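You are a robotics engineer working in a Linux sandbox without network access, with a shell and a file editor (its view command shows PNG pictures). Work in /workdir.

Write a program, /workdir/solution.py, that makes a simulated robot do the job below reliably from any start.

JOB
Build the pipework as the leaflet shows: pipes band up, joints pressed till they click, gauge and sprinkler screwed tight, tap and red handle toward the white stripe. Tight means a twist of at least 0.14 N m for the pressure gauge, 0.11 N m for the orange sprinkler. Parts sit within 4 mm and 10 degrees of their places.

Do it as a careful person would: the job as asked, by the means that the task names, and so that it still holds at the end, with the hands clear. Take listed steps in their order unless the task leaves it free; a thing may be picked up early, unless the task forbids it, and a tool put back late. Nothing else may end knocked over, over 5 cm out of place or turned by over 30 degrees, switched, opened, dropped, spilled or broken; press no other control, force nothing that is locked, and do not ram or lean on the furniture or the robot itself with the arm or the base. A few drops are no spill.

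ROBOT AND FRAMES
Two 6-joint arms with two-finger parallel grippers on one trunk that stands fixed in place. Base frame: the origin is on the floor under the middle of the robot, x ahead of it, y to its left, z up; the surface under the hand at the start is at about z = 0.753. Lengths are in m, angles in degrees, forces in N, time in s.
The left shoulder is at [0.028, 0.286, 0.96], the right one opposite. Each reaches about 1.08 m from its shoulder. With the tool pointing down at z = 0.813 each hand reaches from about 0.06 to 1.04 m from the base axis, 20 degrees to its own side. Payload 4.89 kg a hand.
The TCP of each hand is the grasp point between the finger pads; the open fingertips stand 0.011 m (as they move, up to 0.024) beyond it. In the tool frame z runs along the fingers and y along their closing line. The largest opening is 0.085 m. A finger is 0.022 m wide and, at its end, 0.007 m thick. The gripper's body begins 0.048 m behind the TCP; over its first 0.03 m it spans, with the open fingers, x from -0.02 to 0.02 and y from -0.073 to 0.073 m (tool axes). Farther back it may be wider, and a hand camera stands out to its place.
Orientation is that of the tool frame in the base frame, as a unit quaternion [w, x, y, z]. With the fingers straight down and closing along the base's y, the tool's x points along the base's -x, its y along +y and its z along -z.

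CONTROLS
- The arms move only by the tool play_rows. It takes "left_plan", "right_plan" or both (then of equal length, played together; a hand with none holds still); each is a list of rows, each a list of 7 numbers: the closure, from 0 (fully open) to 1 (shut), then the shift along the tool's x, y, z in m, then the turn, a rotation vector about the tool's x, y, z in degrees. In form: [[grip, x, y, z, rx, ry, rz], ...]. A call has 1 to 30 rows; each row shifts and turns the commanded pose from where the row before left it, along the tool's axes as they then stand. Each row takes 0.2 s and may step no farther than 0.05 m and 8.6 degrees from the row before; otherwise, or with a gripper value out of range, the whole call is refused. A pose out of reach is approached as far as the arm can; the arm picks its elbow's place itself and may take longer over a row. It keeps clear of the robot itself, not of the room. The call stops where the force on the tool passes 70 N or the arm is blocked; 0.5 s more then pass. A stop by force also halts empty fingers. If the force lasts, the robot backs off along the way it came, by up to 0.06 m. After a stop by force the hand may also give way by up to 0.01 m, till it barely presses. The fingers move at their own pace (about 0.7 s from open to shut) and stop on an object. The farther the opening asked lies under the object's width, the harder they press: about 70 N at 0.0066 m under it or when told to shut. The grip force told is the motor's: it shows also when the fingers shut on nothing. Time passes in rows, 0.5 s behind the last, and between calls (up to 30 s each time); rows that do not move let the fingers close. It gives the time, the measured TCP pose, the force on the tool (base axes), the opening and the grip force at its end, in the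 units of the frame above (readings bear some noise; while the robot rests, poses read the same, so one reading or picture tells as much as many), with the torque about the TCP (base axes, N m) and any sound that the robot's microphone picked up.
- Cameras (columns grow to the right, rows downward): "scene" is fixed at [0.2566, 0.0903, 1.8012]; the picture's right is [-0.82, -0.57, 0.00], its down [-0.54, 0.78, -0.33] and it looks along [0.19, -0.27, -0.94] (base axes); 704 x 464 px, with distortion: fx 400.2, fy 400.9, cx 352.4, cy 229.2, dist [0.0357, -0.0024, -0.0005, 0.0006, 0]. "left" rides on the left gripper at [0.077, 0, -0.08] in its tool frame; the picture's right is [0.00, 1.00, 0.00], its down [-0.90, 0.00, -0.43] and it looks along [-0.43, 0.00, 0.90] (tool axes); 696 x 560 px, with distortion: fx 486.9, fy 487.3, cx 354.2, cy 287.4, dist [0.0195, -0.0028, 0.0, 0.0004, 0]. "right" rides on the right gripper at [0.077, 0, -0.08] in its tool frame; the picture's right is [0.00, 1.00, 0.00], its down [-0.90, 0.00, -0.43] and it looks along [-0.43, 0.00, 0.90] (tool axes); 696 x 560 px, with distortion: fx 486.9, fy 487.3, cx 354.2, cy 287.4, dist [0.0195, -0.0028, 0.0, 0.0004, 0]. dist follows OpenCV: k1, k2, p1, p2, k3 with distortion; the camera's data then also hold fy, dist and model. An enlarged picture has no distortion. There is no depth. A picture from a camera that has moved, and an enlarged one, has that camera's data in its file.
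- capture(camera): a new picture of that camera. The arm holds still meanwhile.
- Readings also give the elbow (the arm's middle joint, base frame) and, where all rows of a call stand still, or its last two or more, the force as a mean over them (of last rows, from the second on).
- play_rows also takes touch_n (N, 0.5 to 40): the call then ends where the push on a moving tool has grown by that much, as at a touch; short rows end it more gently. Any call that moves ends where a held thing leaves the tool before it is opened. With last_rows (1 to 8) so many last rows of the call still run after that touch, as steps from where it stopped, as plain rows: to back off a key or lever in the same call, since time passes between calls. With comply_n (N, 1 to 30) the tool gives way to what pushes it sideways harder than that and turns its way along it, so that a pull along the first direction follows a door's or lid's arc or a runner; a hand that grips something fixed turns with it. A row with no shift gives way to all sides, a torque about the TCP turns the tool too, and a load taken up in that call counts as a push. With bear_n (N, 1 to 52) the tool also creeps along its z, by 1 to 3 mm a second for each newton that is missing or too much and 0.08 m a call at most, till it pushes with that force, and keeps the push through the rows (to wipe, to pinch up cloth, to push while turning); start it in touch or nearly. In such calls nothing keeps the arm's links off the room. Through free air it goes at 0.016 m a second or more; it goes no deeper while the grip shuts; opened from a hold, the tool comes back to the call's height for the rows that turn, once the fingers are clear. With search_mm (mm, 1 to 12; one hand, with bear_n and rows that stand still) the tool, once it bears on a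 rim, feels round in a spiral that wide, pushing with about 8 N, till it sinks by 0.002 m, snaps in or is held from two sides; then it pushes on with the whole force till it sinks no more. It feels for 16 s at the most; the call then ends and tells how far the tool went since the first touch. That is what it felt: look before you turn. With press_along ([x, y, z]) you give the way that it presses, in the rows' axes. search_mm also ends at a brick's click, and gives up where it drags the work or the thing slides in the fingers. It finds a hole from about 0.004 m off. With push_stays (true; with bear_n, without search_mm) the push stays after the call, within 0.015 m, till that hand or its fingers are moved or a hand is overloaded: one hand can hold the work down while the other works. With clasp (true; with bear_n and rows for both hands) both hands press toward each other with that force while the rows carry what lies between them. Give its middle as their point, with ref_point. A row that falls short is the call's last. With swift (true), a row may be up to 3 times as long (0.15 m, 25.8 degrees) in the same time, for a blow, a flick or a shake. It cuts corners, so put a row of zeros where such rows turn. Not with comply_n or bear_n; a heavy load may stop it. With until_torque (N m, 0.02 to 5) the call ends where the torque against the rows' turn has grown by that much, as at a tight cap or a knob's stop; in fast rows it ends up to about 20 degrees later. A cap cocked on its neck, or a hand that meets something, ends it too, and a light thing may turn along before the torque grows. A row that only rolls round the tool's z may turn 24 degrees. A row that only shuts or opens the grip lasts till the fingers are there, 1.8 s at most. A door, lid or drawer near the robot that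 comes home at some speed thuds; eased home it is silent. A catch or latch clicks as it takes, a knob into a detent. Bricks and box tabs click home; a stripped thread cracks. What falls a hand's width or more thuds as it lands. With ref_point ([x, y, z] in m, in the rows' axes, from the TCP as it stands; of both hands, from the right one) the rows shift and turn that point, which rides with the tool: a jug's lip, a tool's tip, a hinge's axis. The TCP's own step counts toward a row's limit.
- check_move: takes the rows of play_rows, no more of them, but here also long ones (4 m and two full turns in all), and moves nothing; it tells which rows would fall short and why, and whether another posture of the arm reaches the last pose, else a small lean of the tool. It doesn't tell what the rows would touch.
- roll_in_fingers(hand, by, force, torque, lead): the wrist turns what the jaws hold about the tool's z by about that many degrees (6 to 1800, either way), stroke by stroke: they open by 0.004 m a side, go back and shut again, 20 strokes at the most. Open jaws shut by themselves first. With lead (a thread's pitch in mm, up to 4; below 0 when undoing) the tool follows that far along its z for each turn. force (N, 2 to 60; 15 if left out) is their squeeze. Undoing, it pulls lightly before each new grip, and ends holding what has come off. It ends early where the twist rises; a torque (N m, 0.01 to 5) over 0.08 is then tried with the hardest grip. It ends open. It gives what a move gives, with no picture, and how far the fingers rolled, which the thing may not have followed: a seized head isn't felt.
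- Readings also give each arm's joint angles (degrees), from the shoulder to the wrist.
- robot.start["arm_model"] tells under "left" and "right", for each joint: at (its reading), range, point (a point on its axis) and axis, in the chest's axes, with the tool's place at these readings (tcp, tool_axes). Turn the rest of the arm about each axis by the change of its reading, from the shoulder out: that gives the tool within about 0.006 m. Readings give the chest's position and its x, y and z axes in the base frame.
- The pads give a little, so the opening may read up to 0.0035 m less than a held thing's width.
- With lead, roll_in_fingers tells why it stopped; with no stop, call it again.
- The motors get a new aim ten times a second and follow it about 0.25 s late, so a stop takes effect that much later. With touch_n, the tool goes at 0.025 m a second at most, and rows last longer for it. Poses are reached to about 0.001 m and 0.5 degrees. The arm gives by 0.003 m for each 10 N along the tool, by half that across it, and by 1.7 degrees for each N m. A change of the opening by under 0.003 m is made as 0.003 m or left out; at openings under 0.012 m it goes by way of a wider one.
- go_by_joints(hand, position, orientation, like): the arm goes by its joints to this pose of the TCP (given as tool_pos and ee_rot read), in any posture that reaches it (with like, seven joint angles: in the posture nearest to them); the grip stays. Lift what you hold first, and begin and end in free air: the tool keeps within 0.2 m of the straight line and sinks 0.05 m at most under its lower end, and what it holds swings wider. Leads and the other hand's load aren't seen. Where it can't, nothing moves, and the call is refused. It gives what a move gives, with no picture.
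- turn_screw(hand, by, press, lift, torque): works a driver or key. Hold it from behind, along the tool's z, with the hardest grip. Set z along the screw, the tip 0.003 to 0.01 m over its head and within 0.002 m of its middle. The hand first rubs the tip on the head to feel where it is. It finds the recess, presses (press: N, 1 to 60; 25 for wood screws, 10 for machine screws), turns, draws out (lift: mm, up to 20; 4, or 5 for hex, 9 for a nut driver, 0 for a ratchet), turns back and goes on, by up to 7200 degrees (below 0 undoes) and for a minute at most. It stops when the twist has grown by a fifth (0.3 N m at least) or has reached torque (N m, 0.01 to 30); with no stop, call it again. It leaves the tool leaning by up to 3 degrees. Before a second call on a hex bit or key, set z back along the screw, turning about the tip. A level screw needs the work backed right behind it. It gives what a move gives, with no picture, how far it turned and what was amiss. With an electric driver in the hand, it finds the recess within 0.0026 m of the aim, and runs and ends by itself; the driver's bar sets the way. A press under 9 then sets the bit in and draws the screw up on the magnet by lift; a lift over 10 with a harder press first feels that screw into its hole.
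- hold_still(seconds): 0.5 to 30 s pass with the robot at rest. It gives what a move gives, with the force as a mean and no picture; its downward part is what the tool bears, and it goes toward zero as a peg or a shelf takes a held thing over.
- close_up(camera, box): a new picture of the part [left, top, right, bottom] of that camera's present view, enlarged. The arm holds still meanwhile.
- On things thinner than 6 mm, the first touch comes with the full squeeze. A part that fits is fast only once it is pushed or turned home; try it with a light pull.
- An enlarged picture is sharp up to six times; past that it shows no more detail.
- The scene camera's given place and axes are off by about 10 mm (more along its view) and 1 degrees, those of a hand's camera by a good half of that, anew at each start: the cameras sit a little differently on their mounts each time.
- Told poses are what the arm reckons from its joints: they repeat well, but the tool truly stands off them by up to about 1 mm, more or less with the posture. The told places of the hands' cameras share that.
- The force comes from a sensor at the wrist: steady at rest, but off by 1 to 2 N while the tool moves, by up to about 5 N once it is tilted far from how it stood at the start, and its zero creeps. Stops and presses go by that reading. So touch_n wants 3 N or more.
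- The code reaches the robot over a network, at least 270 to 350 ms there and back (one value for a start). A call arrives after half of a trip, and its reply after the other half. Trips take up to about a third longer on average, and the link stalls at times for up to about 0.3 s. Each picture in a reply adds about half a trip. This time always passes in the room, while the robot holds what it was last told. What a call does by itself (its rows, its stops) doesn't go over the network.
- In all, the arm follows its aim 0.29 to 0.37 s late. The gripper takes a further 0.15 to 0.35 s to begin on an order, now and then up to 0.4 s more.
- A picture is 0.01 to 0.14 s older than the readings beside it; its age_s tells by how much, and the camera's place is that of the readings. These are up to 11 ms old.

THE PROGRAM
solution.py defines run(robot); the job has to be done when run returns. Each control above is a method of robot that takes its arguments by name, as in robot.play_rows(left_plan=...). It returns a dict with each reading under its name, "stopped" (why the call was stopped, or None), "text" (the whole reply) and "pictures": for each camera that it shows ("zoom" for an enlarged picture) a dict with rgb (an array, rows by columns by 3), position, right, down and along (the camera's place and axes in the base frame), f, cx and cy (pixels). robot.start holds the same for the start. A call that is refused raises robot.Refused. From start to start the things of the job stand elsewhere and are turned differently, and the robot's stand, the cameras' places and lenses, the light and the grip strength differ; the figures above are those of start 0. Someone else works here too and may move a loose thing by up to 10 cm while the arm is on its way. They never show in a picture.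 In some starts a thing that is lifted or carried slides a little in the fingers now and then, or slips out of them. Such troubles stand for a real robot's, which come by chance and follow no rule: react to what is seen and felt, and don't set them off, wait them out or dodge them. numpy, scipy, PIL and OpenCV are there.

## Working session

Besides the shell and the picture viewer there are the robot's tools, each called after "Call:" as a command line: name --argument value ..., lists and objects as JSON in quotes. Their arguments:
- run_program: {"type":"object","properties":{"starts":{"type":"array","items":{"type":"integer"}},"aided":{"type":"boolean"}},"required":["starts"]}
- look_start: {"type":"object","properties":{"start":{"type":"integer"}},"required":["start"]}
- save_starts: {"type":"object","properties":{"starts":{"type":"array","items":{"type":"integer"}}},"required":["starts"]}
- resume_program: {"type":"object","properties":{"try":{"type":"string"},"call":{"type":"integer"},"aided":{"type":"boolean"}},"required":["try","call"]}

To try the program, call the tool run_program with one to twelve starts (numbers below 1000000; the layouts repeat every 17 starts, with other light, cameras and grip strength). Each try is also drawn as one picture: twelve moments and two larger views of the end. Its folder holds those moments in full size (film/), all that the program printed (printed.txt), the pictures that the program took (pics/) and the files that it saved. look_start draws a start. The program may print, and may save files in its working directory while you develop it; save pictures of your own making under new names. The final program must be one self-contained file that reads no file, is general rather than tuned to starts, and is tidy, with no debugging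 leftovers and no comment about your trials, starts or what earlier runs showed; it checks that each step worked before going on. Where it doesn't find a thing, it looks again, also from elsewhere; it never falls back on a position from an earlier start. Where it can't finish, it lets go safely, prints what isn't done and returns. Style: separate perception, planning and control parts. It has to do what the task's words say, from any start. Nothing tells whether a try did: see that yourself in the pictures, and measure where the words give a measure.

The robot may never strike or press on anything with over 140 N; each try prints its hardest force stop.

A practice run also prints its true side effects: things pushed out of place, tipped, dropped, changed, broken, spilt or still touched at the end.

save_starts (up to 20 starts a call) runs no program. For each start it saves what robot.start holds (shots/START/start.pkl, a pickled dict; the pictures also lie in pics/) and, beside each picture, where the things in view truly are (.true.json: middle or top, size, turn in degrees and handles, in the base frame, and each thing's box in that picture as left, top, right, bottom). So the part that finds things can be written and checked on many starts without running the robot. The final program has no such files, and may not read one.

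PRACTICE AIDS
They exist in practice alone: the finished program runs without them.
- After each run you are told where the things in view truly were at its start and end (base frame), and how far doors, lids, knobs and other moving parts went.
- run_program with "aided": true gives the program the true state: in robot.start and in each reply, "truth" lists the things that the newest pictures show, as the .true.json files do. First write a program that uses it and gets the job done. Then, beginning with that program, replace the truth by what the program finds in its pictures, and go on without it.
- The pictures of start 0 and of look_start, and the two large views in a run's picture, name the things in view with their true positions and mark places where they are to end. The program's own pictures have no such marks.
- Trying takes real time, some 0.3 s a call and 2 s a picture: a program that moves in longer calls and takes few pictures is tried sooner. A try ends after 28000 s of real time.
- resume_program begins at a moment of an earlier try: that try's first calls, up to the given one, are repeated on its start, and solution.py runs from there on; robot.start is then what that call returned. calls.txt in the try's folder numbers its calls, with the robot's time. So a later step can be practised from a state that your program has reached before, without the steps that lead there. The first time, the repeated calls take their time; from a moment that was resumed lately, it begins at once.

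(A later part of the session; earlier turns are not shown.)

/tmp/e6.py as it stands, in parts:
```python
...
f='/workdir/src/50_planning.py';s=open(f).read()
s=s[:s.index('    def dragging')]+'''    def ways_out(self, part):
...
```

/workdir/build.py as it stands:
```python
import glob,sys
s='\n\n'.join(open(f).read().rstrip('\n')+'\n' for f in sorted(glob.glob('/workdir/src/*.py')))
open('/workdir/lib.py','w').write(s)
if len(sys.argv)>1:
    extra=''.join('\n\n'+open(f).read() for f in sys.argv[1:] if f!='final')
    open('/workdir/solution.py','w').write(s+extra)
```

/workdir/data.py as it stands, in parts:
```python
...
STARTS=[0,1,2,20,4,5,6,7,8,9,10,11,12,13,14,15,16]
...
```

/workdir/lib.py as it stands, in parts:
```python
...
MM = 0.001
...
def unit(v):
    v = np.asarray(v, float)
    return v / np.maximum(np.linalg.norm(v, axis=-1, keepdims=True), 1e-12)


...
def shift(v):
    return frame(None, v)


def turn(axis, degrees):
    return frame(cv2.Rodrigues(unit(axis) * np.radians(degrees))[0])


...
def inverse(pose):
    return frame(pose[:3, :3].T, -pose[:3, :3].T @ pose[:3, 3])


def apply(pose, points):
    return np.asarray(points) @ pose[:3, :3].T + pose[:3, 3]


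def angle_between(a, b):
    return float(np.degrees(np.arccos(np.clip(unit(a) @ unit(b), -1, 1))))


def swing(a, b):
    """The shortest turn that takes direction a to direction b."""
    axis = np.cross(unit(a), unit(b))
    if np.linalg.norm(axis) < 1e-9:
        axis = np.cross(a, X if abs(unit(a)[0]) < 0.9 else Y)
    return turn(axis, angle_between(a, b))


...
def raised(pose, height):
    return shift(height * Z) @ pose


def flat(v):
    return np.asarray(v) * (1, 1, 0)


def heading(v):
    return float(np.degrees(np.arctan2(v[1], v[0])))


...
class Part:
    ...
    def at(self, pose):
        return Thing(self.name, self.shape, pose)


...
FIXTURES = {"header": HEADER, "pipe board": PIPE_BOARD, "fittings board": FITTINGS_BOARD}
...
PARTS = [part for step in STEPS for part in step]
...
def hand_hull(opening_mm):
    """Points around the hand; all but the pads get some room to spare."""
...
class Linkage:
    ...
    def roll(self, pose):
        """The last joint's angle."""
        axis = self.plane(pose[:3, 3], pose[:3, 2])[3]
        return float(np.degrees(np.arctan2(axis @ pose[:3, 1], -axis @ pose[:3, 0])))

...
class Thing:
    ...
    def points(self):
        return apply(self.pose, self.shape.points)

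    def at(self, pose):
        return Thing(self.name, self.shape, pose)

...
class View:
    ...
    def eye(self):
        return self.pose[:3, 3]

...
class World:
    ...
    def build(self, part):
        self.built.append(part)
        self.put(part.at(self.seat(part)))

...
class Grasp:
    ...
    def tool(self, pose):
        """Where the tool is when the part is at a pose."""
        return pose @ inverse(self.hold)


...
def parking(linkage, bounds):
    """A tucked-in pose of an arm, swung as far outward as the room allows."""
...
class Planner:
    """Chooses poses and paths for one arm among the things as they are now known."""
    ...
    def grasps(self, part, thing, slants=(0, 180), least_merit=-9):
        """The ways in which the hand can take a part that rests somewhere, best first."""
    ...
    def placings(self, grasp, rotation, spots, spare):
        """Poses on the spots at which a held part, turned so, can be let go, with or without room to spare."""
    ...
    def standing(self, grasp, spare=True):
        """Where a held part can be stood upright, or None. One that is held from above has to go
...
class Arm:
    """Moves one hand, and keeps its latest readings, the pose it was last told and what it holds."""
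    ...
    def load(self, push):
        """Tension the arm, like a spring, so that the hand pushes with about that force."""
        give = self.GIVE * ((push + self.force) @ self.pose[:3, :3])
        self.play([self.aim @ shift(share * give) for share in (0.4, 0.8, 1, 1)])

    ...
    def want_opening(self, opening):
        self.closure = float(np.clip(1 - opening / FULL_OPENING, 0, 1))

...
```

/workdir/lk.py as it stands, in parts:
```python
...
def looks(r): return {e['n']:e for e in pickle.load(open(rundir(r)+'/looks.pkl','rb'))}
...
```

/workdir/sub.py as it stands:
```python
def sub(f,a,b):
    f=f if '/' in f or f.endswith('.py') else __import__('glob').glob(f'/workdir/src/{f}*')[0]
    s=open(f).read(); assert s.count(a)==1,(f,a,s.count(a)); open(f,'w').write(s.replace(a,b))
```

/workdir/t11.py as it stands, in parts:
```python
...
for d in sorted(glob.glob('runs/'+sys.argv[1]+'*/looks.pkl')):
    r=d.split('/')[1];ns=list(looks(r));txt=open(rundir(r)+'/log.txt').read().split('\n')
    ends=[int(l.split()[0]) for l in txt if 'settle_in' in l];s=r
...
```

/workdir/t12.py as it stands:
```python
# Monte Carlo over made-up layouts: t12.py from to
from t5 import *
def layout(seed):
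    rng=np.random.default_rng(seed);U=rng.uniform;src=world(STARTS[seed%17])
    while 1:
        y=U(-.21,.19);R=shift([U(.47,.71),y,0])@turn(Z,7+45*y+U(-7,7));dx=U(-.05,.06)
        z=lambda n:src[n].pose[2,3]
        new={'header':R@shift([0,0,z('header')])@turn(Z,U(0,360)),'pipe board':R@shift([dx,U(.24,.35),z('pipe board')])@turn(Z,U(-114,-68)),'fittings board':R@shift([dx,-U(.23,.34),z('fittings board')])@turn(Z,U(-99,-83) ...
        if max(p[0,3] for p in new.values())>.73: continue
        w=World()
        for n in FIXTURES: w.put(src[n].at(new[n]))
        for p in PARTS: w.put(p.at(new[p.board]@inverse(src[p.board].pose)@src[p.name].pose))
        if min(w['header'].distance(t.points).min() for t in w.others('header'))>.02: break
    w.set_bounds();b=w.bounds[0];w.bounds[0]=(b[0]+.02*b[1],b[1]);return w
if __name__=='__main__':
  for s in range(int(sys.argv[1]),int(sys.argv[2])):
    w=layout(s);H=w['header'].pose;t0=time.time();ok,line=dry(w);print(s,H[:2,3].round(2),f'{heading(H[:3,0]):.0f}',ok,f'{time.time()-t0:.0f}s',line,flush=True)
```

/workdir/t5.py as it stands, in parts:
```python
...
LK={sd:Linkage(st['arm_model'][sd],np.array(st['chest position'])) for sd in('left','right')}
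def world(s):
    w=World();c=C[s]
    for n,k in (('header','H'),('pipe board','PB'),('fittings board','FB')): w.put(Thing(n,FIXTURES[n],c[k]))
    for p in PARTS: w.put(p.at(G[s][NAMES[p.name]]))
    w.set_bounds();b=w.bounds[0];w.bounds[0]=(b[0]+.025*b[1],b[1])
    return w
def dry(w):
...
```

```bash
cd /workdir && cat src/30_vision.py src/35_search.py
```

```text
# ======================================================================================
# Perception: pictures, and fitting shapes to their edges
# ======================================================================================


@dataclass(eq=False)
class Thing:
    name: str
    shape: Shape
    pose: np.ndarray

    @property
    def middle(self):
        return apply(self.pose, self.shape.middle)

    @property
    def axis(self):
        return self.pose[:3, 2]

    @property
    def points(self):
        return apply(self.pose, self.shape.points)

    def at(self, pose):
        return Thing(self.name, self.shape, pose)

    def distance(self, points):
        return self.shape.distance(apply(inverse(self.pose), points))

    def hides(self, points, eye):
        way = unit(points - eye)
        to_middle = self.middle - eye
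        hidden = to_middle @ to_middle - (way @ to_middle) ** 2 < (self.shape.radius + 3 * MM) ** 2
        if hidden.any():
            back = inverse(self.pose)
            hidden[hidden] = self.shape.hides(apply(back, points[hidden]), apply(back, eye))
        return hidden


class Mount:
    """How a camera truly sits, relative to its told place, and how it shows the table's colour."""

    def __init__(self):
        self.error, self.table_hue = np.eye(4), np.array([0, -0.09, 5.0], np.float32)

    def balance(self, views):
        """Take the commonest pale colour in the middle of the views as the table's."""
        hues = np.concatenate([hue_of(view.tone[200:420:4, ::4].reshape(-1, 3)) for view in views])
        for width in (0.17, 0.1, 0.05):
            near = np.linalg.norm((hues - self.table_hue) / (width, width, 0.8), axis=1) < 1
            if near.any():
                self.table_hue = np.median(hues[near], axis=0)


class View:
    """One picture with its camera model, and the hand and its load that were in front of it."""

    def __init__(self, picture, mount, tool, opening, load=()):
        axes = np.array([picture["right"], picture["down"], picture["along"]], float).T
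        self.told = frame(Rotation.from_matrix(axes).as_matrix(), picture["position"])
        self.mount, self.tool, self.opening_mm, self.load = mount, tool, round(opening / MM, 1), load
        self.lens = np.array([[picture["f"], 0, picture["cx"]],
                              [0, picture.get("fy", picture["f"]), picture["cy"]], [0, 0, 1]])
        self.focal = np.diag(self.lens)[:2]
        raw = np.ascontiguousarray(picture["rgb"], np.uint8)
        self.size = np.array(raw.shape[1::-1])
        straight, _ = cv2.initUndistortRectifyMap(self.lens, np.array(picture.get("dist", [0.0] * 5), float),
                                                  None, self.lens, raw.shape[1::-1], cv2.CV_32FC2)
        rgb = cv2.remap(raw, straight, None, cv2.INTER_CUBIC, borderMode=cv2.BORDER_REPLICATE)
        self.tone = np.log(cv2.GaussianBlur(rgb.astype(np.float32), (0, 0), 0.7) + 40)

    @property
    def pose(self):
        return self.told @ self.mount.error

    @property
    def eye(self):
        return self.pose[:3, 3]

    def project(self, points):
        seen = apply(inverse(self.pose), points) @ self.lens.T
        return seen[..., :2] / np.maximum(seen[..., 2:], 1e-3)

    def contains(self, pixels, border=7):
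        return ((pixels > border) & (pixels < self.size - 1 - border)).all(-1)

    def sees(self, points, others):
        seen = self.contains(self.project(points))
        for other in (*others, *self.load):
            seen[seen] = ~other.hides(points[seen], self.eye)
        points, eye = apply(inverse(self.tool), points), apply(inverse(self.tool), self.eye)
        for solid in hand_solids(self.opening_mm)[:10]:
            seen[seen] = ~solid.hides(points[seen], eye)
        return seen

    def outline(self, thing, others, step=None):
        """The visible edge points of a thing and their tangents, in the thing's frame."""
        rows = thing.shape.edges(apply(inverse(thing.pose), self.eye), step or 0.7 * thing.shape.step)
        return rows[self.sees(apply(thing.pose, rows[:, 0] + 0.5 * MM * rows[:, 2]), others), :2]

    def across(self, points, tangents):
        """Pixels of edge points, and the picture directions across those edges."""
        pixels = self.project(points)
        along = unit(self.project(points + 0.5 * MM * tangents) - pixels)
        return pixels, along[:, ::-1] * (1, -1)

    def nearest_edges(self, pixels, normals, reach):
        """How far along each normal the likeliest edge lies, and how clear it is (0 to 1)."""
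        taps = np.arange(-np.ceil(reach) - 2, np.ceil(reach) + 3)
        line = pixels[:, None] + taps[:, None] * normals[:, None]
        aside = (normals[:, ::-1] * (1.5, -1.5))[:, None]
        left, middle, right = (sample(self.tone, line + k * aside) for k in (-1, 0, 1))
        profile = (left + middle + right) / 3
        slope = np.linalg.norm(profile[:, 2:] - profile[:, :-2], axis=2)
        before, here, after = slope[:, :-2], slope[:, 1:-1], slope[:, 2:]
        askew = np.linalg.norm(right - left, axis=2)[:, 2:-2]
        clarity = here ** 2 / (here ** 2 + 2 * askew ** 2 + 0.06 ** 2) * (here >= before) * (here > after)
        offsets = taps[2:-2] + 0.5 * (after - before) / np.maximum(2 * here - before - after, 1e-6)
        best = np.argmax(clarity * np.exp(-(taps[2:-2] / reach) ** 2), 1)[:, None]
        return np.take_along_axis(offsets, best, 1)[:, 0], np.take_along_axis(clarity, best, 1)[:, 0]


def sample(image, pixels):
    """Picture values at a (rows, columns, 2) array of pixel places."""
    return cv2.remap(image, np.asarray(pixels, np.float32), None, cv2.INTER_LINEAR,
                     borderMode=cv2.BORDER_REPLICATE)


def hue_of(tones):
    """Logarithms of red to green, of blue to green, and of the brightness."""
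    levels = np.log(np.exp(tones) - 32)
    return np.c_[levels[:, ::2] - levels[:, 1:2], levels.max(1)]


def edge_equations(view, thing, outline, reach, guide=None):
    """Linear equations that tie a small move of the thing, or of the camera, to the edges that
    the view shows. A guide, the thing's pose in the camera's frame, stands in for those edges."""
    points = apply(thing.pose, outline[:, 0])
    pixels, normals = view.across(points, outline[:, 1] @ thing.pose[:3, :3].T)
    seen = apply(inverse(view.pose), points)
    reach = float(np.clip(reach * view.focal[0] / np.median(seen[:, 2]), 1.5, 30))
    offsets, clarity = view.nearest_edges(pixels, normals, reach)
    if guide is not None:
        offsets = ((view.project(apply(view.pose @ guide, outline[:, 0])) - pixels) * normals).sum(1)
        clarity = np.ones_like(clarity)
    pull = normals * view.focal / seen[:, 2:]
    pull = np.c_[pull, -(pull * seen[:, :2]).sum(1) / seen[:, 2]]
    of_camera = -np.c_[pull, np.cross(seen, pull)]
    pull = pull @ view.pose[:3, :3].T
    of_thing = np.c_[pull, np.cross(points - thing.middle, pull)]
    return of_thing, of_camera, np.clip(offsets, -60, 60), clarity, np.full(len(points), 0.4 * reach)


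def solve_robustly(jacobian, offsets, clarity, scale, stiffness, drift):
    """A step that explains the offsets, discounting outliers and held back by a prior."""
    step = np.zeros(jacobian.shape[1])
    for tightness in (0.6, 1.0, 1.5):
        weights = clarity / (1 + (tightness * (offsets - jacobian @ step) / scale) ** 2)
        weighted = jacobian.T * weights
        step = np.linalg.solve(weighted @ jacobian + stiffness, weighted @ offsets - stiffness @ drift)
    return step


def nudge(step, centre):
    return shift(centre + step[:3]) @ frame(cv2.Rodrigues(step[3:])[0]) @ shift(-centre)


def leeway(across, height, tilt, spin):
    """Prior stiffness of a pose that may be off by so many mm and degrees."""
    return np.diag(np.r_[np.array([across, across, height]) * MM, np.radians([tilt, tilt, spin])] ** -2)


FREE, STANDING = leeway(4, 4, 8, 8), leeway(4, 4, 0.001, 8)
WIDE, COARSE, FINE = (9, 8, 7, 6, 5, 5, 4, 4, 3, 3, 2, 1), (5, 4, 3, 2.5, 2, 1.5, 1, 1), (2, 1.5, 1, 0.7, 0.7)


def fit(thing, views, others=(), stiffness=FREE, reaches=COARSE):
    """The thing, moved so that its edges lie on those in the views."""
    first = thing
    for round_, reach in enumerate(reaches):
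        if round_ % 2 == 0:
            outlines = [(view, view.outline(thing, others)) for view in views]
        terms = [edge_equations(view, thing, outline, reach * MM)
                 for view, outline in outlines if len(outline) > 5]
        if not terms:
            break
        jacobian, _, *measured = (np.concatenate(column) for column in zip(*terms))
        drift = np.r_[thing.middle - first.middle, np.radians(rotation_vector(thing.pose @ inverse(first.pose)))]
        step = solve_robustly(jacobian, *measured, stiffness, drift)
        if thing.shape.round:
            step[3:] -= (step[3:] @ thing.axis) * thing.axis
        thing = thing.at(nudge(step, thing.middle) @ thing.pose)
    return thing
# ======================================================================================
# Perception: searching pictures for a shape, and judging what was found
# ======================================================================================

# Logarithms of red to green, blue to green and brightness, each relative to the table top.
HUES = {"grey": (-0.04, 0.08, -0.3), "white": (-0.01, 0.05, 0.05), "black": (0, 0.02, -1.15),
        "bore": (-0.03, 0.04, -1.2), "wood": (0.14, -0.2, -0.4), "brass": (0.22, -0.55, -0.55),
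        "orange": (0.66, -0.75, -0.05), "red": (1.0, -0.06, -0.35), "yellow": (0.16, -1.0, -0.5),
        "green": (-0.65, -0.36, -0.4), "mint": (-0.34, -0.19, -0.2), "blue": (-0.4, 0.48, -0.4)}
DIRECTIONS = 8


def likeness(colour, hues):
    """How well picture hues match a colour, 0 to 1, allowing for shade and for the glare of metal."""
    errors, dark = hues - np.float32(HUES[colour]), colour in ("bore", "black")
    shade, light = np.maximum(-errors[:, 2], 0), np.maximum(errors[:, 2], 0)
    width = (0.15 if dark else 0.05 + 0.07 * shade) + 0.27 * float(np.hypot(*HUES[colour][:2]))
    brightness = shade / (1.8 if dark else 0.8) + light / (0.85 if colour == "bore" else 0.55)
    glare = 0.4 * (hues[:, 2] > 0.15) * (colour == "brass")
    misfit = (errors[:, 0] ** 2 + errors[:, 1] ** 2) / width ** 2 + brightness ** 2
    return np.maximum(np.exp(-0.5 * misfit), glare, dtype=np.float32)


def agreement(thing, views, others=(), trust=0.0):
    """How well the views bear out a thing's edges and colours (0 to 1); None if it is out of sight.
    The colours count as matching at least as far as it is trusted to be that thing."""
    edges, colours, hues = [], [], []
    points, normals = thing.points, thing.shape.normals @ thing.pose[:3, :3].T
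    for view in views:
        outline = view.outline(thing, others)
        facing = np.flatnonzero((unit(view.eye - points) * normals).sum(1) > 0.25)
        facing = facing[view.sees(points[facing] + MM * normals[facing], [thing, *others])]
        if len(outline) > 12 and len(facing) > 12:
            _, _, offsets, clarity, scale = edge_equations(view, thing, outline, 1.5 * MM)
            edges.append(clarity * np.exp(-(0.7 * offsets / scale) ** 2))
            colours.append(thing.shape.colours[facing])
            hues.append(hue_of(sample(view.tone, view.project(points[facing])[None])[0]) - view.mount.table_hue)
    if sum(map(len, edges)) < 40:
        return None
    colours, hues = np.concatenate(colours), np.concatenate(hues)
    matches = [likeness(colour, hues[colours == colour]).mean()
               for colour in HUES if (colours == colour).sum() > 8] or [0.5]
    return float(np.concatenate(edges).mean() * max(trust, (np.mean(matches) * min(matches)) ** 0.25))


@functools.cache
def sketch(shape, azimuth, elevation):
    """A few of the edges, and of the skin points of each colour, that show from one direction."""
    eye = shape.middle + 0.35 * (turn(Z, azimuth) @ turn(Y, -elevation))[:3, 0]
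    shuffled = np.random.default_rng(0).permutation
    facing = shuffled(np.flatnonzero((unit(eye - shape.points) * shape.normals).sum(1) > 0.3))[:400]
    facing = facing[~shape.hides(shape.points[facing] + MM * shape.normals[facing], eye)]
    skin = {colour: shape.points[facing[shape.colours[facing] == colour][:14]] for colour in HUES}
    return (shuffled(shape.edges(eye, 1.4 * shape.step))[:70],
            {colour: points for colour, points in skin.items() if len(points) > 5})


class Overhead:
    """A view redrawn as a map of a level plane, with its edges split by direction."""

    def __init__(self, view, low, high, level, cell):
        self.eye, self.low, self.level, self.cell = view.eye, low[:2], level, cell
        x, y = np.meshgrid(np.arange(low[0], high[0], cell), np.arange(low[1], high[1], cell))
        pixels = view.project(np.dstack([x, y, np.full_like(x, level)]))
        blur = 0.4 * cell * view.focal[0] / (view.eye[2] - level)
        tone = sample(cv2.GaussianBlur(view.tone, (0, 0), blur), pixels)
        fingers = np.zeros(view.size[::-1], np.uint8)
        for solid in hand_solids(view.opening_mm)[:10]:
            corners = view.project(apply(view.tool, solid.corners())).astype(np.int32)
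            cv2.fillConvexPoly(fingers, cv2.convexHull(corners), 1)
        self.unseen = (~view.contains(pixels, 2) | (sample(fingers, pixels) > 0)).ravel()
        self.width, self.hue, self.colours = x.shape[1], hue_of(tone.reshape(-1, 3)) - view.mount.table_hue, {}
        dy, dx = (slope.reshape(-1, 3) for slope in np.gradient(tone, axis=(0, 1)))
        xx, xy, yy = (dx * dx).sum(1), (dx * dy).sum(1), (dy * dy).sum(1)
        angles = np.arange(DIRECTIONS, dtype=np.float32)[:, None] * np.pi / DIRECTIONS
        along = np.cos(angles) ** 2 * xx + np.sin(2 * angles) * xy + np.sin(angles) ** 2 * yy
        self.edges = (xx + yy - along) / (xx + yy + 3 * along + 0.05 ** 2)
        self.edges[:, self.unseen] = 0.3

    def places(self, points):
        drop = (self.eye[2] - self.level) / np.maximum(self.eye[2] - points[..., 2:], MM)
        return (self.eye[:2] + (points[..., :2] - self.eye[:2]) * drop - self.low) / self.cell

    def index(self, places):
        return np.round(places).astype(np.int32) @ np.int32([1, self.width])

    def colour(self, name):
        if name not in self.colours:
            self.colours[name] = np.where(self.unseen, np.float32(0.4), likeness(name, self.hue))
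        return self.colours[name]

    def match(self, shape, pose, middles):
        """How well the shape, turned as in pose, matches with its middle at each of some nearby places."""
        sight = apply(inverse(pose), self.eye) - shape.middle
        azimuth, elevation = heading(sight), 90 - angle_between(sight, Z)
        centre = self.places(apply(pose, shape.middle))
        if shape.round:
            pose, azimuth = pose @ turn(Z, azimuth), 0
        edges, skin = sketch(shape, 20 * round(azimuth / 20), 6 * round(elevation / 6))
        starts = self.index(self.places(middles))[:, None]
        places = self.places(apply(pose, edges[:, 0]))
        along = self.places(apply(pose, edges[:, 0] + MM * edges[:, 1])) - places
        layers = np.round(np.arctan2(along[:, 1], along[:, 0]) * DIRECTIONS / np.pi).astype(int) % DIRECTIONS
        outline = self.edges.take(starts + self.index(places - centre) + layers * len(self.hue), mode="clip")
        matches = [self.colour(name).take(starts + self.index(self.places(apply(pose, points)) - centre),
                                          mode="clip").mean(1) for name, points in skin.items()]
        return outline.mean(1) * np.sqrt(np.mean(matches, axis=0))


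def scan(thing, turns, spots, views, others=(), count=1):
    """The likeliest few poses of a thing that rests, turned in one of some ways, on one of the spots."""
    shape = thing.shape
    heights = [-apply(rotation, shape.points - shape.middle)[:, 2].min() for rotation in turns]
    margin, level = 1.5 * shape.radius + 0.03, np.median(spots[:, 2]) + np.median(heights)
    maps = [Overhead(view, spots.min(0) - margin, spots.max(0) + margin, level, grain(shape) / 2) for view in views]
    seen = np.array([view.sees(spots + np.median(heights) * Z, others) for view in views])
    tile_size = (45 * grain(shape), 45 * grain(shape), 5 * MM)
    tiles = np.unique((spots - spots.min(0)) // tile_size, axis=0, return_inverse=True)[1].ravel()
    scores = np.zeros((len(turns), len(spots)))
    for tile in range(tiles.max() + 1):
        for overhead, visible in zip(maps, seen):
            here = np.flatnonzero((tiles == tile) & visible)
            for k, (rotation, height) in enumerate(zip(turns, heights) if len(here) else ()):
                middles = spots[here] + height * Z
                pose = shift(middles.mean(0)) @ rotation @ shift(-shape.middle)
                scores[k, here] += overhead.match(shape, pose, middles)
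    scores /= seen.sum(0) + 0.3
    found, axes = [], np.array([rotation[:3, 2] for rotation in turns])
    for _ in range(count):
        k, spot = np.unravel_index(scores.argmax(), scores.shape)
        found.append(thing.at(shift(spots[spot] + heights[k] * Z) @ turns[k] @ shift(-shape.middle)))
        alike = axes @ axes[k] > 0.75 if shape.round else [gap(turns[k], other)[1] < 40 for other in turns]
        scores[np.ix_(alike, np.linalg.norm(spots - spots[spot], axis=1) < 0.7 * shape.radius)] = 0
    return found


def grain(shape):
    """How finely a search for the shape has to step."""
    return max(3 * MM, shape.radius / 22)


def spins(shape, rotation=np.eye(4)):
    """A rotation turned about the vertical in steps fine enough for a search."""
    lever = shape.radius * (np.hypot(*rotation[:2, 2]) if shape.round else 1)
    return [turn(Z, 360 * f) @ rotation for f in spread(2 * np.pi * lever, 2.7 * grain(shape))]


def resting_turns(shape):
    """The ways in which a part may stand, lean or lie."""
    if shape.round:
        leans = [turn(X, tilt) for tilt in ((0, 22, 70, 93, 112, 160, 180) if shape.height < 0.05 else (0, 90))]
    else:
        leans = [np.eye(4)] + [turn(X, 90) @ turn(Z, roll) for roll in (-115, -90, -65, 65, 90, 115, 180)]
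    return [rotation for lean in leans for rotation in spins(shape, lean)]


def grid(centre, reach, step):
    """Points on a level rectangle about a centre."""
    x, y = np.meshgrid(*[np.arange(-half, half + step / 2, step) for half in np.broadcast_to(reach, 2)])
    return centre + np.c_[x.ravel(), y.ravel(), np.zeros(x.size)]


def best_of(things, views, others=(), trust=0.0):
    """How well the views bear out the best of several guesses, and that guess."""
    scored = [(agreement(thing, views, others, trust) or 0.0, thing) for thing in things]
    return max(scored, key=lambda entry: entry[0], default=(0.0, None))


def sight(thing, view):
    """Where a roughly known level thing seems to be in one view of a camera that is not yet calibrated."""
    turns = [turn(Z, angle) @ frame(thing.pose[:3, :3]) for angle in (-4, -2, 0, 2, 4)]
    spots = [grid(thing.pose[:3, 3] + rise * MM * Z, 0.04, 3 * MM) for rise in range(-27, 28, 9)]
    return fit(scan(thing, turns, np.concatenate(spots), [view])[0], [view], (), STANDING / 10, WIDE)


def find_table_edge(views, centre, outward):
    """The clearest long line on the table's level that lies outward of a centre: a point and its normal."""
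    maps = [Overhead(view, centre - 0.7, centre + 0.7, centre[2], 4 * MM) for view in views]
    distances, along, lines = np.arange(0.2, 0.5, 3 * MM), np.linspace(-0.18, 0.3, 60), []
    for angle in np.arange(-14, 14, 0.7):
        normal, tangent, _ = turn(Z, heading(outward) + angle)[:3, :3].T
        points = centre + distances[:, None, None] * normal + along[:, None] * tangent
        layer = round(heading(tangent) * DIRECTIONS / 180) % DIRECTIONS
        cells = maps[0].index(maps[0].places(points))
        seen = np.array([~overhead.unseen[cells] for overhead in maps])
        clarity = np.array([overhead.edges[layer][cells] for overhead in maps])
        scores = (clarity * seen).sum((0, 2)) / (seen.sum((0, 2)) + 25)
        lines.append((scores.max(), centre + distances[scores.argmax()] * normal, normal))
    return max(lines, key=lambda line: line[0])


def calibrate(things, views):
    """Fit roughly known level things together with the mount of the camera that took the views."""
    mount, count = views[0].mount, len(things)
    stiffness = np.diag(np.r_[np.tile(np.diag(STANDING) / 10, count), np.diag(leeway(4, 8, 0.4, 0.4))])
    sightings = []
    for (k, thing), view in itertools.product(enumerate(things), views):
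        if view.sees(thing.points[::20], ()).mean() > 0.6:
            sightings.append((k, view, inverse(view.pose) @ sight(thing, view).pose))
    for round_, reach in enumerate((20, 10, 6, 4, 3, 2, 1.5, 1, 1, 1, 1, 1)):
        if round_ % 3 == 0:
            outlines = [view.outline(things[k], ()) for k, view, _ in sightings]
        terms = []
        for (k, view, guide), outline in zip(sightings, outlines):
            of_thing, of_camera, *measured = edge_equations(view, things[k], outline, reach * MM,
                                                            guide if round_ < 3 else None)
            terms.append((np.c_[np.kron(np.eye(count)[k], of_thing), of_camera], *measured))
        drift = np.r_[np.zeros(6 * count), mount.error[:3, 3], np.radians(rotation_vector(mount.error))]
        step = solve_robustly(*(np.concatenate(column) for column in zip(*terms)), stiffness, drift)
        things = [thing.at(nudge(own, thing.middle) @ thing.pose) for thing, own in zip(things, step.reshape(-1, 6))]
        mount.error = mount.error @ nudge(step[-6:], np.zeros(3))
    return things
```

```bash
cd /workdir && sleep 100; cat /tmp/t12?.txt | wc -l; grep -h False /tmp/t12?.txt | cut -c1-300; grep -c DRAG /tmp/t12?.txt; cat /tmp/t12?.txt | grep -o 'True [0-9]*s' | sort -k2 -n | tail -5
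```

```text
102
/tmp/t12a.txt:3
/tmp/t12b.txt:5
True 9s
True 9s
True 98s
True 139s
True 191s
```

```bash
cd /workdir && tail -n1 /tmp/t12?.txt | cut -c1-200; grep -h 'True [0-9][0-9][0-9]*s' /tmp/t12?.txt | cut -c1-330; pgrep -af t12
```

```text
==> /tmp/t12a.txt <==
41 [0.65 0.04] 168 True 3s  redu^(m3 t30 s65 w29)

==> /tmp/t12b.txt <==
119 [ 0.65 -0.15] 38 True 6s  DRAG socket 86 sock^(m6 t30 s42 w30) redu~(m7 t0 s96 w29) redu^(m3 t35 s62 w29)
8 [ 0.64 -0.03] -5 True 98s  sock^(m3 t30 s60 w30) redu~l(m4 t7 s90 w44) redu^(m5 t40 s57 w29)
25 [ 0.47 -0.15] -3 True 139s  sock~(m6 t20 s70 w30) sock^(m6 t30 s60 w30) redu~l(m-2 t23 s77 w29) redu^(m3 t35 s62 w29)
76 [ 0.62 -0.18] -171 True 191s  sock^(m5 t30 s60 w30) DRAG reducer 34 redu~(m3 t12 s97 w29) redu^(m7 t35 s62 w29) yellow pipe:l3/s14
8176 timeout 3000 python3 t12.py 0 60
```

```bash
cd /workdir && sleep 240; tail -n+42 /tmp/t12a.txt | cut -c1-250; pgrep -af t12
```

```text
41 [0.65 0.04] 168 True 3s  redu^(m3 t30 s65 w29)
42 [0.58 0.1 ] 50 True 405s  sock~(m6 t20 s70 w30) sock^(m6 t30 s60 w30) DRAG reducer 51 redu^(m1 t35 s62 w29)
43 [0.48 0.05] -146 True 6s  sock~(m7 t20 s109 w30) sock^(m6 t30 s60 w30) redu~(m7 t0 s95 w29) redu^(m7 t35 s62 w29)
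44 [ 0.52 -0.  ] 34 True 6s  sock^(m3 t30 s61 w30) redu~(m4 t0 s95 w29) redu^(m7 t35 s62 w29) spri~(m7 t0 s90 w29) spri^(m7 t30 s62 w29)
45 [0.6  0.02] -165 True 4s  sock^(m4 t32 s42 w30) redu^(m7 t35 s62 w29) spri^(m7 t30 s61 w29)
46 [0.49 0.15] -13 True 7s  sock~(m4 t20 s90 w38) sock^(m5 t30 s60 w30) redu~(m7 t0 s98 w29) redu^(m5 t40 s57 w29) sprinkler:r1/s0
47 [0.65 0.09] -2 True 3s  sock^(m6 t30 s59 w30) redu^(m7 t35 s61 w29)
48 [ 0.61 -0.05] -120 True 5s  sock~(m7 t0 s90 w30) sock^(m6 t30 s60 w30) redu~(m7 t0 s96 w29) redu^(m5 t35 s62 w29) spri^(m7 t30 s61 w29)
49 [0.48 0.11] 28 True 6s  sock~(m4 t30 s60 w30) sock^(m6 t30 s60 w30) redu~(m4 t12 s97 w29) redu^(m7 t35 s62 w29) yellow pipe:l3/s14 spri~(m7 t0 s92 w29) spri^(m7 t30 s62 w29)
50 [ 0.66 -0.08] 48 True 4s  sock~(m5 t12 s89 w30) sock^(m7 t30 s60 w30) redu^(m6 t50 s45 w29)
51 [ 0.59 -0.14] 122 True 6s  DRAG socket 89 sock^(m5 t30 s42 w30) redu~(m7 t0 s96 w29) redu^(m3 t35 s62 w29) yellow pipe:l3/s14
52 [0.69 0.17] 43 True 5s  cap:l7/s0 sock^(m6 t30 s61 w30) redu~(m4 t5 s90 w44) redu^(m4 t55 s42 w29) reducer:r3/s14 spri^(m7 t30 s62 w29) sprinkler:l3/s0
53 [ 0.64 -0.21] 33 True 3s  redu^(m6 t30 s65 w29) riser:l3/s14
54 [ 0.59 -0.12] 27 True 4s  sock~(m7 t0 s90 w30) sock^(m7 t30 s60 w30) redu^(m6 t30 s65 w29)
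55 [0.68 0.12] -174 True 4s  valve:r1/s14 sock^(m6 t30 s62 w30) redu^(m3 t30 s66 w29) tap^(m6 t0 s0 w29) tap:l7/s0
56 [0.47 0.08] -147 True 4s  sock~(m6 t1 s90 w38) sock^(m5 t35 s55 w30) redu^(m6 t35 s61 w29)
57 [ 0.52 -0.08] -11 True 5s  redu~(m7 t0 s97 w29) redu^(m5 t40 s57 w29) sprinkler:r3/s0
8176 timeout 3000 python3 t12.py 0 60
```

```bash
cd /workdir && export OMP_NUM_THREADS=1 && cat > /tmp/a.py <<'E'
import sys;sys.path.insert(0,'/workdir')
from t12 import *
for n in ('laying','standing','staging_grasp','dragging'):
    def wr(f,n=n):
        def g(s,a,*x,**k):
            t=time.time();r=f(s,a,*x,**k)
            if time.time()-t>1.5: print(n,f'{time.time()-t:.1f}',r is not None,getattr(a,'slant',''),getattr(a,'merit',''),getattr(a,'opening',''),len(s.free_spots),flush=True)
            return r
        return g
    setattr(Planner,n,wr(getattr(Planner,n)))
print(dry(layout(8)))
E
timeout 500 python3 /tmp/a.py | tail -40
```

```text
laying 16.1 False 90.0 4.407991631663917 0.06095931358816252 52
laying 11.9 False 90.0 3.507991631663916 0.06095931358816252 52
laying 17.9 False 90.0 3.4079498597427476 0.06095931358816252 52
laying 15.1 False 90.0 2.507949859742748 0.06095931358816252 52
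laying 18.5 False 90.0 2.1254764233788688 0.060959313588162506 52
laying 13.9 False 90.0 1.2254764233788684 0.06095931358816252 52
staging_grasp 93.9 False    52
(True, ' sock^(m3 t30 s60 w30) redu~l(m4 t7 s90 w44) redu^(m5 t40 s57 w29)')
```

```bash
cd /workdir && grep -H -B3 'slipped out' runs/02[0-3]_*/log.txt runs/01[6-9]_*/log.txt 2>/dev/null | sed 's/runs\///; s/\/log.txt//' | cut -c1-150 | head -70; grep -H 'Trying' runs/02[0-3]_*/printed.txt | sed 's/runs\///; s/\/printed.txt:Trying afresh://' | sort | uniq -c | cut -c1-110 | grep -v 'not to be seen\|sit right\|no way\|no room'
```

```text
020_start183- 79   175    . l 4  [639.4 484.1 898.2] j6 47 w21.5 F [0 0 -0] T [0.05 -0.06 -0.02]    
020_start183- 79   175 put_on green pipe home tcp z 903.2
020_start183- 80   178    . l 16  [685.1 170.4 963.5] j6 50 w0.0 F [1 1 0] T [-0.05 0.05 -0.02] stopped in row 14 (left hand): the held thing left the
020_start183: 80   178 recover SETBACK the green pipe slipped out of the fingers
--
022_start214-107   234    . r 4  [673.8 -64.6 854.6] j6 8 w28.0 F [0 -0 -0] T [0.01 0.03 0.01]    
022_start214-107   234 put_on valve home tcp z 919.4
022_start214-108   236    . r 23  [674.8 -50.3 957.2] j6 16 w0.0 F [1 -1 0] T [0.06 0.14 0.00] stopped in row 7 (right hand): the held thing left the 
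022_start214:108   236 recover SETBACK the valve slipped out of the fingers
--
022_start214-206   493    . l 7 {'touch_n': 6} [678.0 30.5 771.4] j6 -19 w68.0 F [0 0 0] T [0.06 0.02 -0.03]    
022_start214-207   495    . l 2  [677.7 30.1 772.0] j6 -19 w53.6 F [0 1 3] T [0.07 -0.01 0.00]    
022_start214-208   497    . l 4  [676.9 29.5 803.9] j6 -19 w0.0 F [-2 0 17] T [0.19 0.06 -0.07] stopped in row 3 (left hand): the held thing left the 
022_start214:208   497 recover SETBACK the valve slipped out of the fingers
--
022_start214-228   547    . l 7 {'touch_n': 6} [686.9 37.8 771.0] j6 -18 w67.2 F [0 0 1] T [0.01 -0.05 -0.03]    
022_start214-229   550    . l 2  [687.0 37.7 771.4] j6 -18 w53.6 F [0 1 1] T [0.01 -0.07 -0.01]    
022_start214-230   552    . l 4  [686.5 35.2 804.1] j6 -18 w0.0 F [0 0 9] T [0.08 0.06 -0.04] stopped in row 4 (left hand): the held thing left the to
022_start214:230   552 recover SETBACK the valve slipped out of the fingers
--
022_start218-182   389    . r 3  [572.1 -256.8 826.6] j6 47 w29.9 F [0 0 -1] T [-0.02 0.04 -0.03]    
022_start218-182   389 set_down socket [576.9 -261.3 767.2] t0
022_start218-183   396    . r 30  [566.6 -249.9 841.2] j6 -109 w0.0 F [2 0 0] T [0.07 0.24 -0.18] stopped in row 29 (right hand): the held thing left 
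022_start218:183   396 recover SETBACK the socket slipped out of the fingers
      1 020_start175 the socket is not where it was.
      1 020_start183 the green pipe slipped out of the fingers.
      1 021_start187 the socket is not where it was.
      1 021_start190 the socket is not where it was.
      2 021_start193 the sprinkler did not find its way onto the riser.
      1 021_start201 the reducer has shifted in the fingers.
      1 022_start212 the socket is not where it was.
      3 022_start214 the valve slipped out of the fingers.
      1 022_start218 the socket slipped out of the fingers.
      1 023_start223 the reducer is not where it was.
```

```bash
cd /workdir && export OMP_NUM_THREADS=1 && cat > /tmp/e.py <<'E'
import sys;sys.path.insert(0,'/workdir')
from sub import sub
sub('50','''        resting = raised(turned, -apply(turned, shape.points)[:, 2].min())
''','''        resting = raised(turned, -apply(turned, shape.points)[:, 2].min())
        if lowest_point(grasp.tool(resting), grasp.opening) < MM:
            return
''')
sub('50','''        if apply(grasp.tool(np.eye(4)), hand_hull(round(grasp.width / MM)))[:, 2].min() < spare * 1.5 * MM:
''','''        if lowest_point(grasp.tool(np.eye(4)), grasp.width) < spare * 1.5 * MM:
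''')
sub('50','''if 30 < grasp.slant < 152][:6]:''','''if 30 < grasp.slant < 152][:12]:''')
sub('25','''class Linkage:''','''def lowest_point(tool, opening):
    """The height of the hand's lowest point."""
    return apply(tool, hand_hull(round(opening / MM)))[:, 2].min()


class Linkage:''')
sub('70','''        fingertips = apply(pose, hand_hull(round(opening / MM)))[:, 2].min()
        height = max(before.points[:, 2].max() + 12 * MM - fingertips, 20 * MM)
''','''        height = max(before.points[:, 2].max() + 12 * MM - lowest_point(pose, opening), 20 * MM)
''')
sub('40','''    pads = apply(view.tool, points[np.abs''','''    if len(points) == 0:
        return None
    pads = apply(view.tool, points[np.abs''')
E
python3 /tmp/e.py
cat > drop.py <<'E'
# ---- development add-on: practise the recovery by letting go of some parts in mid carry
_play=Arm.play
class _D: todo=None; rng=None; count=3
def _p(self,poses,**o):
    if _D.todo is None:
        _D.rng=np.random.default_rng(int(self.robot.start['pictures']['scene']['rgb'].astype(int).sum()))
        _D.todo=[PARTS[k].name for k in _D.rng.choice(13,_D.count,replace=False,p=np.array([1,1,1,1,3,1,1,2,2,1,2,2,3])/21)];print('drops',_D.todo)
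    if self.grasp and self.grasp.part.name in _D.todo and len(poses)>9 and not o:
        _D.todo.remove(self.grasp.part.name);k=int(_D.rng.integers(4,min(len(poses)-2,28)));g,self.grasp=self.grasp,None
        _play(self,poses[:k]);self.want_opening(g.width+.012);_play(self,poses[k:k+3]+[poses[k+2]]*2);self.grasp=g;self.closure=1.0
        return _play(self,[self.aim]*2)
    return _play(self,poses,**o)
Arm.play=_p
E
python3 build.py dev.py drop.py && python3 smoke.py | tail -3; timeout 300 python3 t12.py 8 9;  timeout 300 python3 t12.py 42 43
```

```text
drops ['red pipe', 'green pipe', 'reducer']
Trying afresh: it is not clear how the red pipe sits in the fingers.
8 [ 0.64 -0.03] -5 True 97s  sock^(m3 t30 s60 w30) redu~(m-2 t23 s77 w29) redu^(m6 t35 s62 w29)limit reached, no crash
```

```bash
cd /workdir && export OMP_NUM_THREADS=1 && cat > /tmp/a.py <<'E'
import sys;sys.path.insert(0,'/workdir')
from t12 import *
w=layout(8)
for p in PARTS[:8]:
    if p.name!='reducer': w.build(p)
p=PARTS[6];P=Planner(w,LK['right'],LK['left'],parking(LK['right'],w.bounds),p.name)
print('tilt',angle_between(w[p.name].axis,Z))
gs=P.grasps(p,w[p.name]);print([(round(g.merit,1),round(g.slant),round(g.width/MM)) for g in gs[:20]])
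g=gs[0];down = unit(flat(g.hold[2,:3])) + np.tan(np.radians(p.droop)) * Z
F=inverse(w['fittings board'].pose)
for pose in itertools.islice(P.placings(g,swing(down,-Z),P.free_spots,True),0,80,5):
    t=p.at(pose);r=P.grasps(p,t,(25,68),0)
    print((apply(F,t.middle)*1e3).round(),round(angle_between(t.axis,Z)),round(heading(t.axis)),[(round(x.merit,1),round(x.slant),P.standing(x) is not None) for x in r[:4]])
E
timeout 500 python3 /tmp/a.py | sed 's/np.float64//g' | tail -40
```

```text
tilt 97.08286676457303
[((4.2), 90, 44), ((4.0), 90, 44), ((3.2), 90, 44), ((3.0), 90, 44), (2.0, 90, 44), (1.8, 90, 44), (-1.9, 77, 29), (-4.2, 77, 29)]
[-30. -70.  25.] 97 130 [(5.5, 67, False), (5.4, 62, False), (5.3, 57, True), (5.2, 67, False)]
[-30. -70.  25.] 97 -30 []
[-60. -70.  25.] 97 130 [((4.0), 67, False), (3.9, 62, False), (3.8, 57, True), (3.7, 67, False)]
[ -0. -20.  25.] 97 30 []
[-0. 30. 25.] 97 10 []
[-10. -50.  25.] 97 170 [((2.2), 67, False), ((-0.5), 67, False)]
[-166. -119.   12.] 97 -170 [((6.7), 67, False), ((6.7), 62, False), ((3.6), 67, False), ((3.5), 62, False)]
[-10.  60.  25.] 97 170 []
[-154.  -58.   12.] 97 -170 [(4.3, 67, False), (4.2, 62, False), (0.7, 67, False), (0.6, 62, False)]
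[10. 80. 25.] 97 170 []
[-10. -90.  25.] 97 10 []
[-80. -90.  25.] 97 110 [(5.4, 67, False), (5.3, 67, False), (0.7, 62, False)]
[-80. -90.  25.] 97 50 [(5.7, 67, False), (5.6, 62, False), (4.9, 67, False), (4.6, 62, False)]
[-80. -90.  25.] 97 -10 [((6.7), 67, False), ((6.7), 62, False), ((6.6), 57, False), ((4.0), 67, False)]
[-80. -90.  25.] 97 -110 [((6.4), 67, False), ((6.4), 62, False), ((6.3), 57, True), ((6.3), 67, False)]
[-391. -131.   12.] 97 130 [((6.4), 67, False), ((6.3), 62, False), ((6.3), 67, False), ((6.2), 62, False)]
```

```bash
cd /workdir && export OMP_NUM_THREADS=1 && cat > /tmp/a.py <<'E'
import sys;sys.path.insert(0,'/workdir')
from t12 import *
w=layout(8)
def lay(P,g,spare=True):
    p=g.part;print(p.name,g.slant,g.merit,[q.name for q in w.built],P.linkage.roll(P.start))
    if p.name!='reducer': return old(P,g,spare)
    down = unit(flat(g.hold[2,:3])) + np.tan(np.radians(p.droop)) * Z
    F=inverse(w['fittings board'].pose)
    for pose in itertools.islice(P.placings(g,swing(down,-Z),P.free_spots,True),0,80,3):
        t=p.at(pose);r=P.grasps(p,t,(25,68),0)
        print((apply(F,t.middle)*1e3).round()[:2],round(heading(t.axis)),' '.join(f'{x.merit:.0f}/{x.slant:.0f}{"uD"[int(x.hold[0,2]<0)]}{lowest_point(x.tool(np.eye(4)),x.width)*1e3:.0f}{"-+"[P.standing(x) is not None]}' for x in r[:9]))
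    sys.exit()
old=Planner.laying;Planner.laying=lay
dry(w)
E
timeout 500 python3 /tmp/a.py | tail -40
```

```text
reducer 90.0 4.407991631663917 ['red pipe', 'blue pipe', 'green pipe', 'black pipe', 'valve', 'cap', 'socket'] -104.93355552779725
[-156.  -28.] -150 4/67u-1- 4/62u2- 1/67D-45- 1/62D-34-
[-154.  -58.] -150 5/67u-1- 5/62u2- 2/67D-45- 2/62D-34-
[-355.   51.] -90 
[-355.   51.] 90 7/67D-45- 6/62D-34- 6/67u-1- 6/62u2-
[-355.   51.] 30 6/67D-45-
[-355.   51.] -30 3/67u-1- 2/67D-45-
[-369.   21.] -90 
[-369.   21.] 110 7/67D-45- 7/62D-34- 6/67u-1- 6/62u2-
[-369.   21.] 50 6/67D-45- 3/67u-1-
[-369.   21.] -10 7/67u-1- 6/62u2- 6/67D-45- 6/62D-34-
[-342.   82.] 90 7/67D-45- 6/62D-34- 6/67u-1- 6/62u2-
[-342.   82.] 30 
[-342.   82.] -30 
[-382.  -10.] -170 5/62u2- 5/62D-34-
[-382.  -10.] 130 7/67D-45- 7/62D-34- 6/67u-1- 6/62u2-
[-382.  -10.] 70 6/67D-45- 6/62D-34- 5/67u-1- 5/62u2-
[-382.  -10.] 10 6/67D-45- 6/62D-34- 5/67u-1- 5/62u2-
[-381.  -40.] -130 
[-381.  -40.] 50 6/67D-45- 6/62D-34- 3/67u-1- 3/62u2-
[-381.  -40.] -10 7/67u-1- 7/62u2- 6/67D-45- 6/62D-34-
[-379.  -70.] 150 7/67D-45- 7/62D-34- 6/67u-1- 6/62u2-
[-379.  -70.] 30 6/67D-45- 6/62D-34-
[-379.  -70.] -30 
[-385.   50.] -110 
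[-385.   50.] 170 4/67D-45- 4/67u-1-
[-385.   50.] 110 7/67D-45- 7/62D-34- 6/67u-1- 6/62u2-
[-385.   50.] 50 
```

```bash
cd /workdir && export OMP_NUM_THREADS=1 && cat > /tmp/b.py <<'E'
import sys,glob,pickle,numpy as np
for d in sorted(glob.glob('/workdir/runs/023_*')):
    L=pickle.load(open(d+'/looks.pkl','rb'));e=L[25];t=e['things'];T={}
    for x in L[:25]: T.update(x['T'])
    z=T['pipe header']['foot_top_z'][0]
    print(d[-3:],[round((t[n][2,3]-z)*1e3,1) for n in ('header','pipe board','fittings board')],[round((L[-1]['things'][n][2,3]-z)*1e3,1) for n in ('header','pipe board','fittings board')])
E
python3 /tmp/b.py | sed 's/np.float64//g'; python3 -c "
from t5 import *
for s in STARTS: w=world(s);print(s,[round(float(w[n].pose[2,3]-w.table)*1e3,1) for n in FIXTURES],end='; ')"
```

```text
221 [(-1.3), (-1.6), (-1.1)] [(-1.3), (-1.6), (-1.1)]
222 [(-0.6), (-1.0), (-1.0)] [(-0.6), (-1.0), (-1.0)]
223 [(-0.6), (-0.8), (-0.1)] [(-0.6), (-0.8), (-0.1)]
224 [(-0.8), (-1.7), (1.5)] [(-0.8), (-1.7), (1.5)]
225 [(-0.7), (-1.2), (0.6)] [(-0.7), (-1.2), (0.6)]
226 [(-0.2), (-0.9), (-1.2)] [(-0.2), (-0.9), (-1.2)]
227 [(-0.1), (-0.3), (0.1)] [(-0.1), (-0.3), (0.1)]
228 [(-1.2), (-1.4), (-1.9)] [(-1.2), (-1.4), (-1.9)]
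229 [(-0.1), (-0.0), (0.0)] [(-0.1), (-0.0), (0.0)]
230 [(-1.0), (-1.0), (-0.6)] [(-1.0), (-1.0), (-0.6)]
231 [(-0.7), (-1.0), (-1.0)] [(-0.7), (-1.0), (-1.0)]
237 [(-0.9), (-1.2), (0.1)] [(-0.9), (-1.2), (0.1)]
0 [0.0, 0.2, -0.3]; 1 [0.0, -0.8, -0.4]; 2 [0.0, -0.7, -0.6]; 20 [0.0, -0.2, -0.3]; 4 [0.0, -1.3, -0.6]; 5 [0.0, -0.6, 0.0]; 6 [0.0, -0.7, -0.5]; 7 [0.0, 0.5, -0.5]; 8 [0.0, -3.3, -0.2]; 9 [0.0, -0.1, 0.4]; 10 [0.0, -0.4, 0.0]; 11 [0.0, -0.6, -0.2]; 12 [0.0, -0.6, 0.0]; 13 [0.0, -0.3, -0.3]; 14 [0.0, 0.3, 0.2]; 15 [0.0, 0.1, 0.2]; 16 [0.0, 0.9, 0.0]; 
```

```bash
cd /workdir && export OMP_NUM_THREADS=1 && cat > /tmp/e.py <<'E'
import sys;sys.path.insert(0,'/workdir')
from sub import sub
sub('50','''        if lowest_point(grasp.tool(resting), grasp.opening) < MM:
            return
''','')
sub('50','''if 30 < grasp.slant < 152][:12]:''','''if 30 < grasp.slant < 152][:6]:''')
sub('50','''        row = shift((board[:3, 3] + pipes[:3, 3]) / 2) @ turn(Z, heading(board[:3, 3] - pipes[:3, 3]))
''','''        between = flat(board[:3, 3] + pipes[:3, 3]) / 2 + self.world.table * Z
        row = shift(between) @ turn(Z, heading(board[:3, 3] - between))
''')
E
python3 /tmp/e.py; python3 build.py dev.py drop.py && python3 smoke.py | tail -3; timeout 300 python3 t12.py 8 9;  timeout 200 python3 t12.py 42 43
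```

```text
drops ['red pipe', 'green pipe', 'reducer']
Trying afresh: it is not clear how the red pipe sits in the fingers.
8 [ 0.64 -0.03] -5 True 6s  sock^(m3 t30 s60 w30) redu~(m4 t7 s90 w44) redu^(m5 t35 s62 w29)
42 [0.58 0.1 ] 50 True 6s  sock~(m6 t20 s70 w30) sock^(m6 t30 s60 w30) redu~(m4 t7 s90 w44) redu^(m5 t35 s62 w29)limit reached, no crash
```

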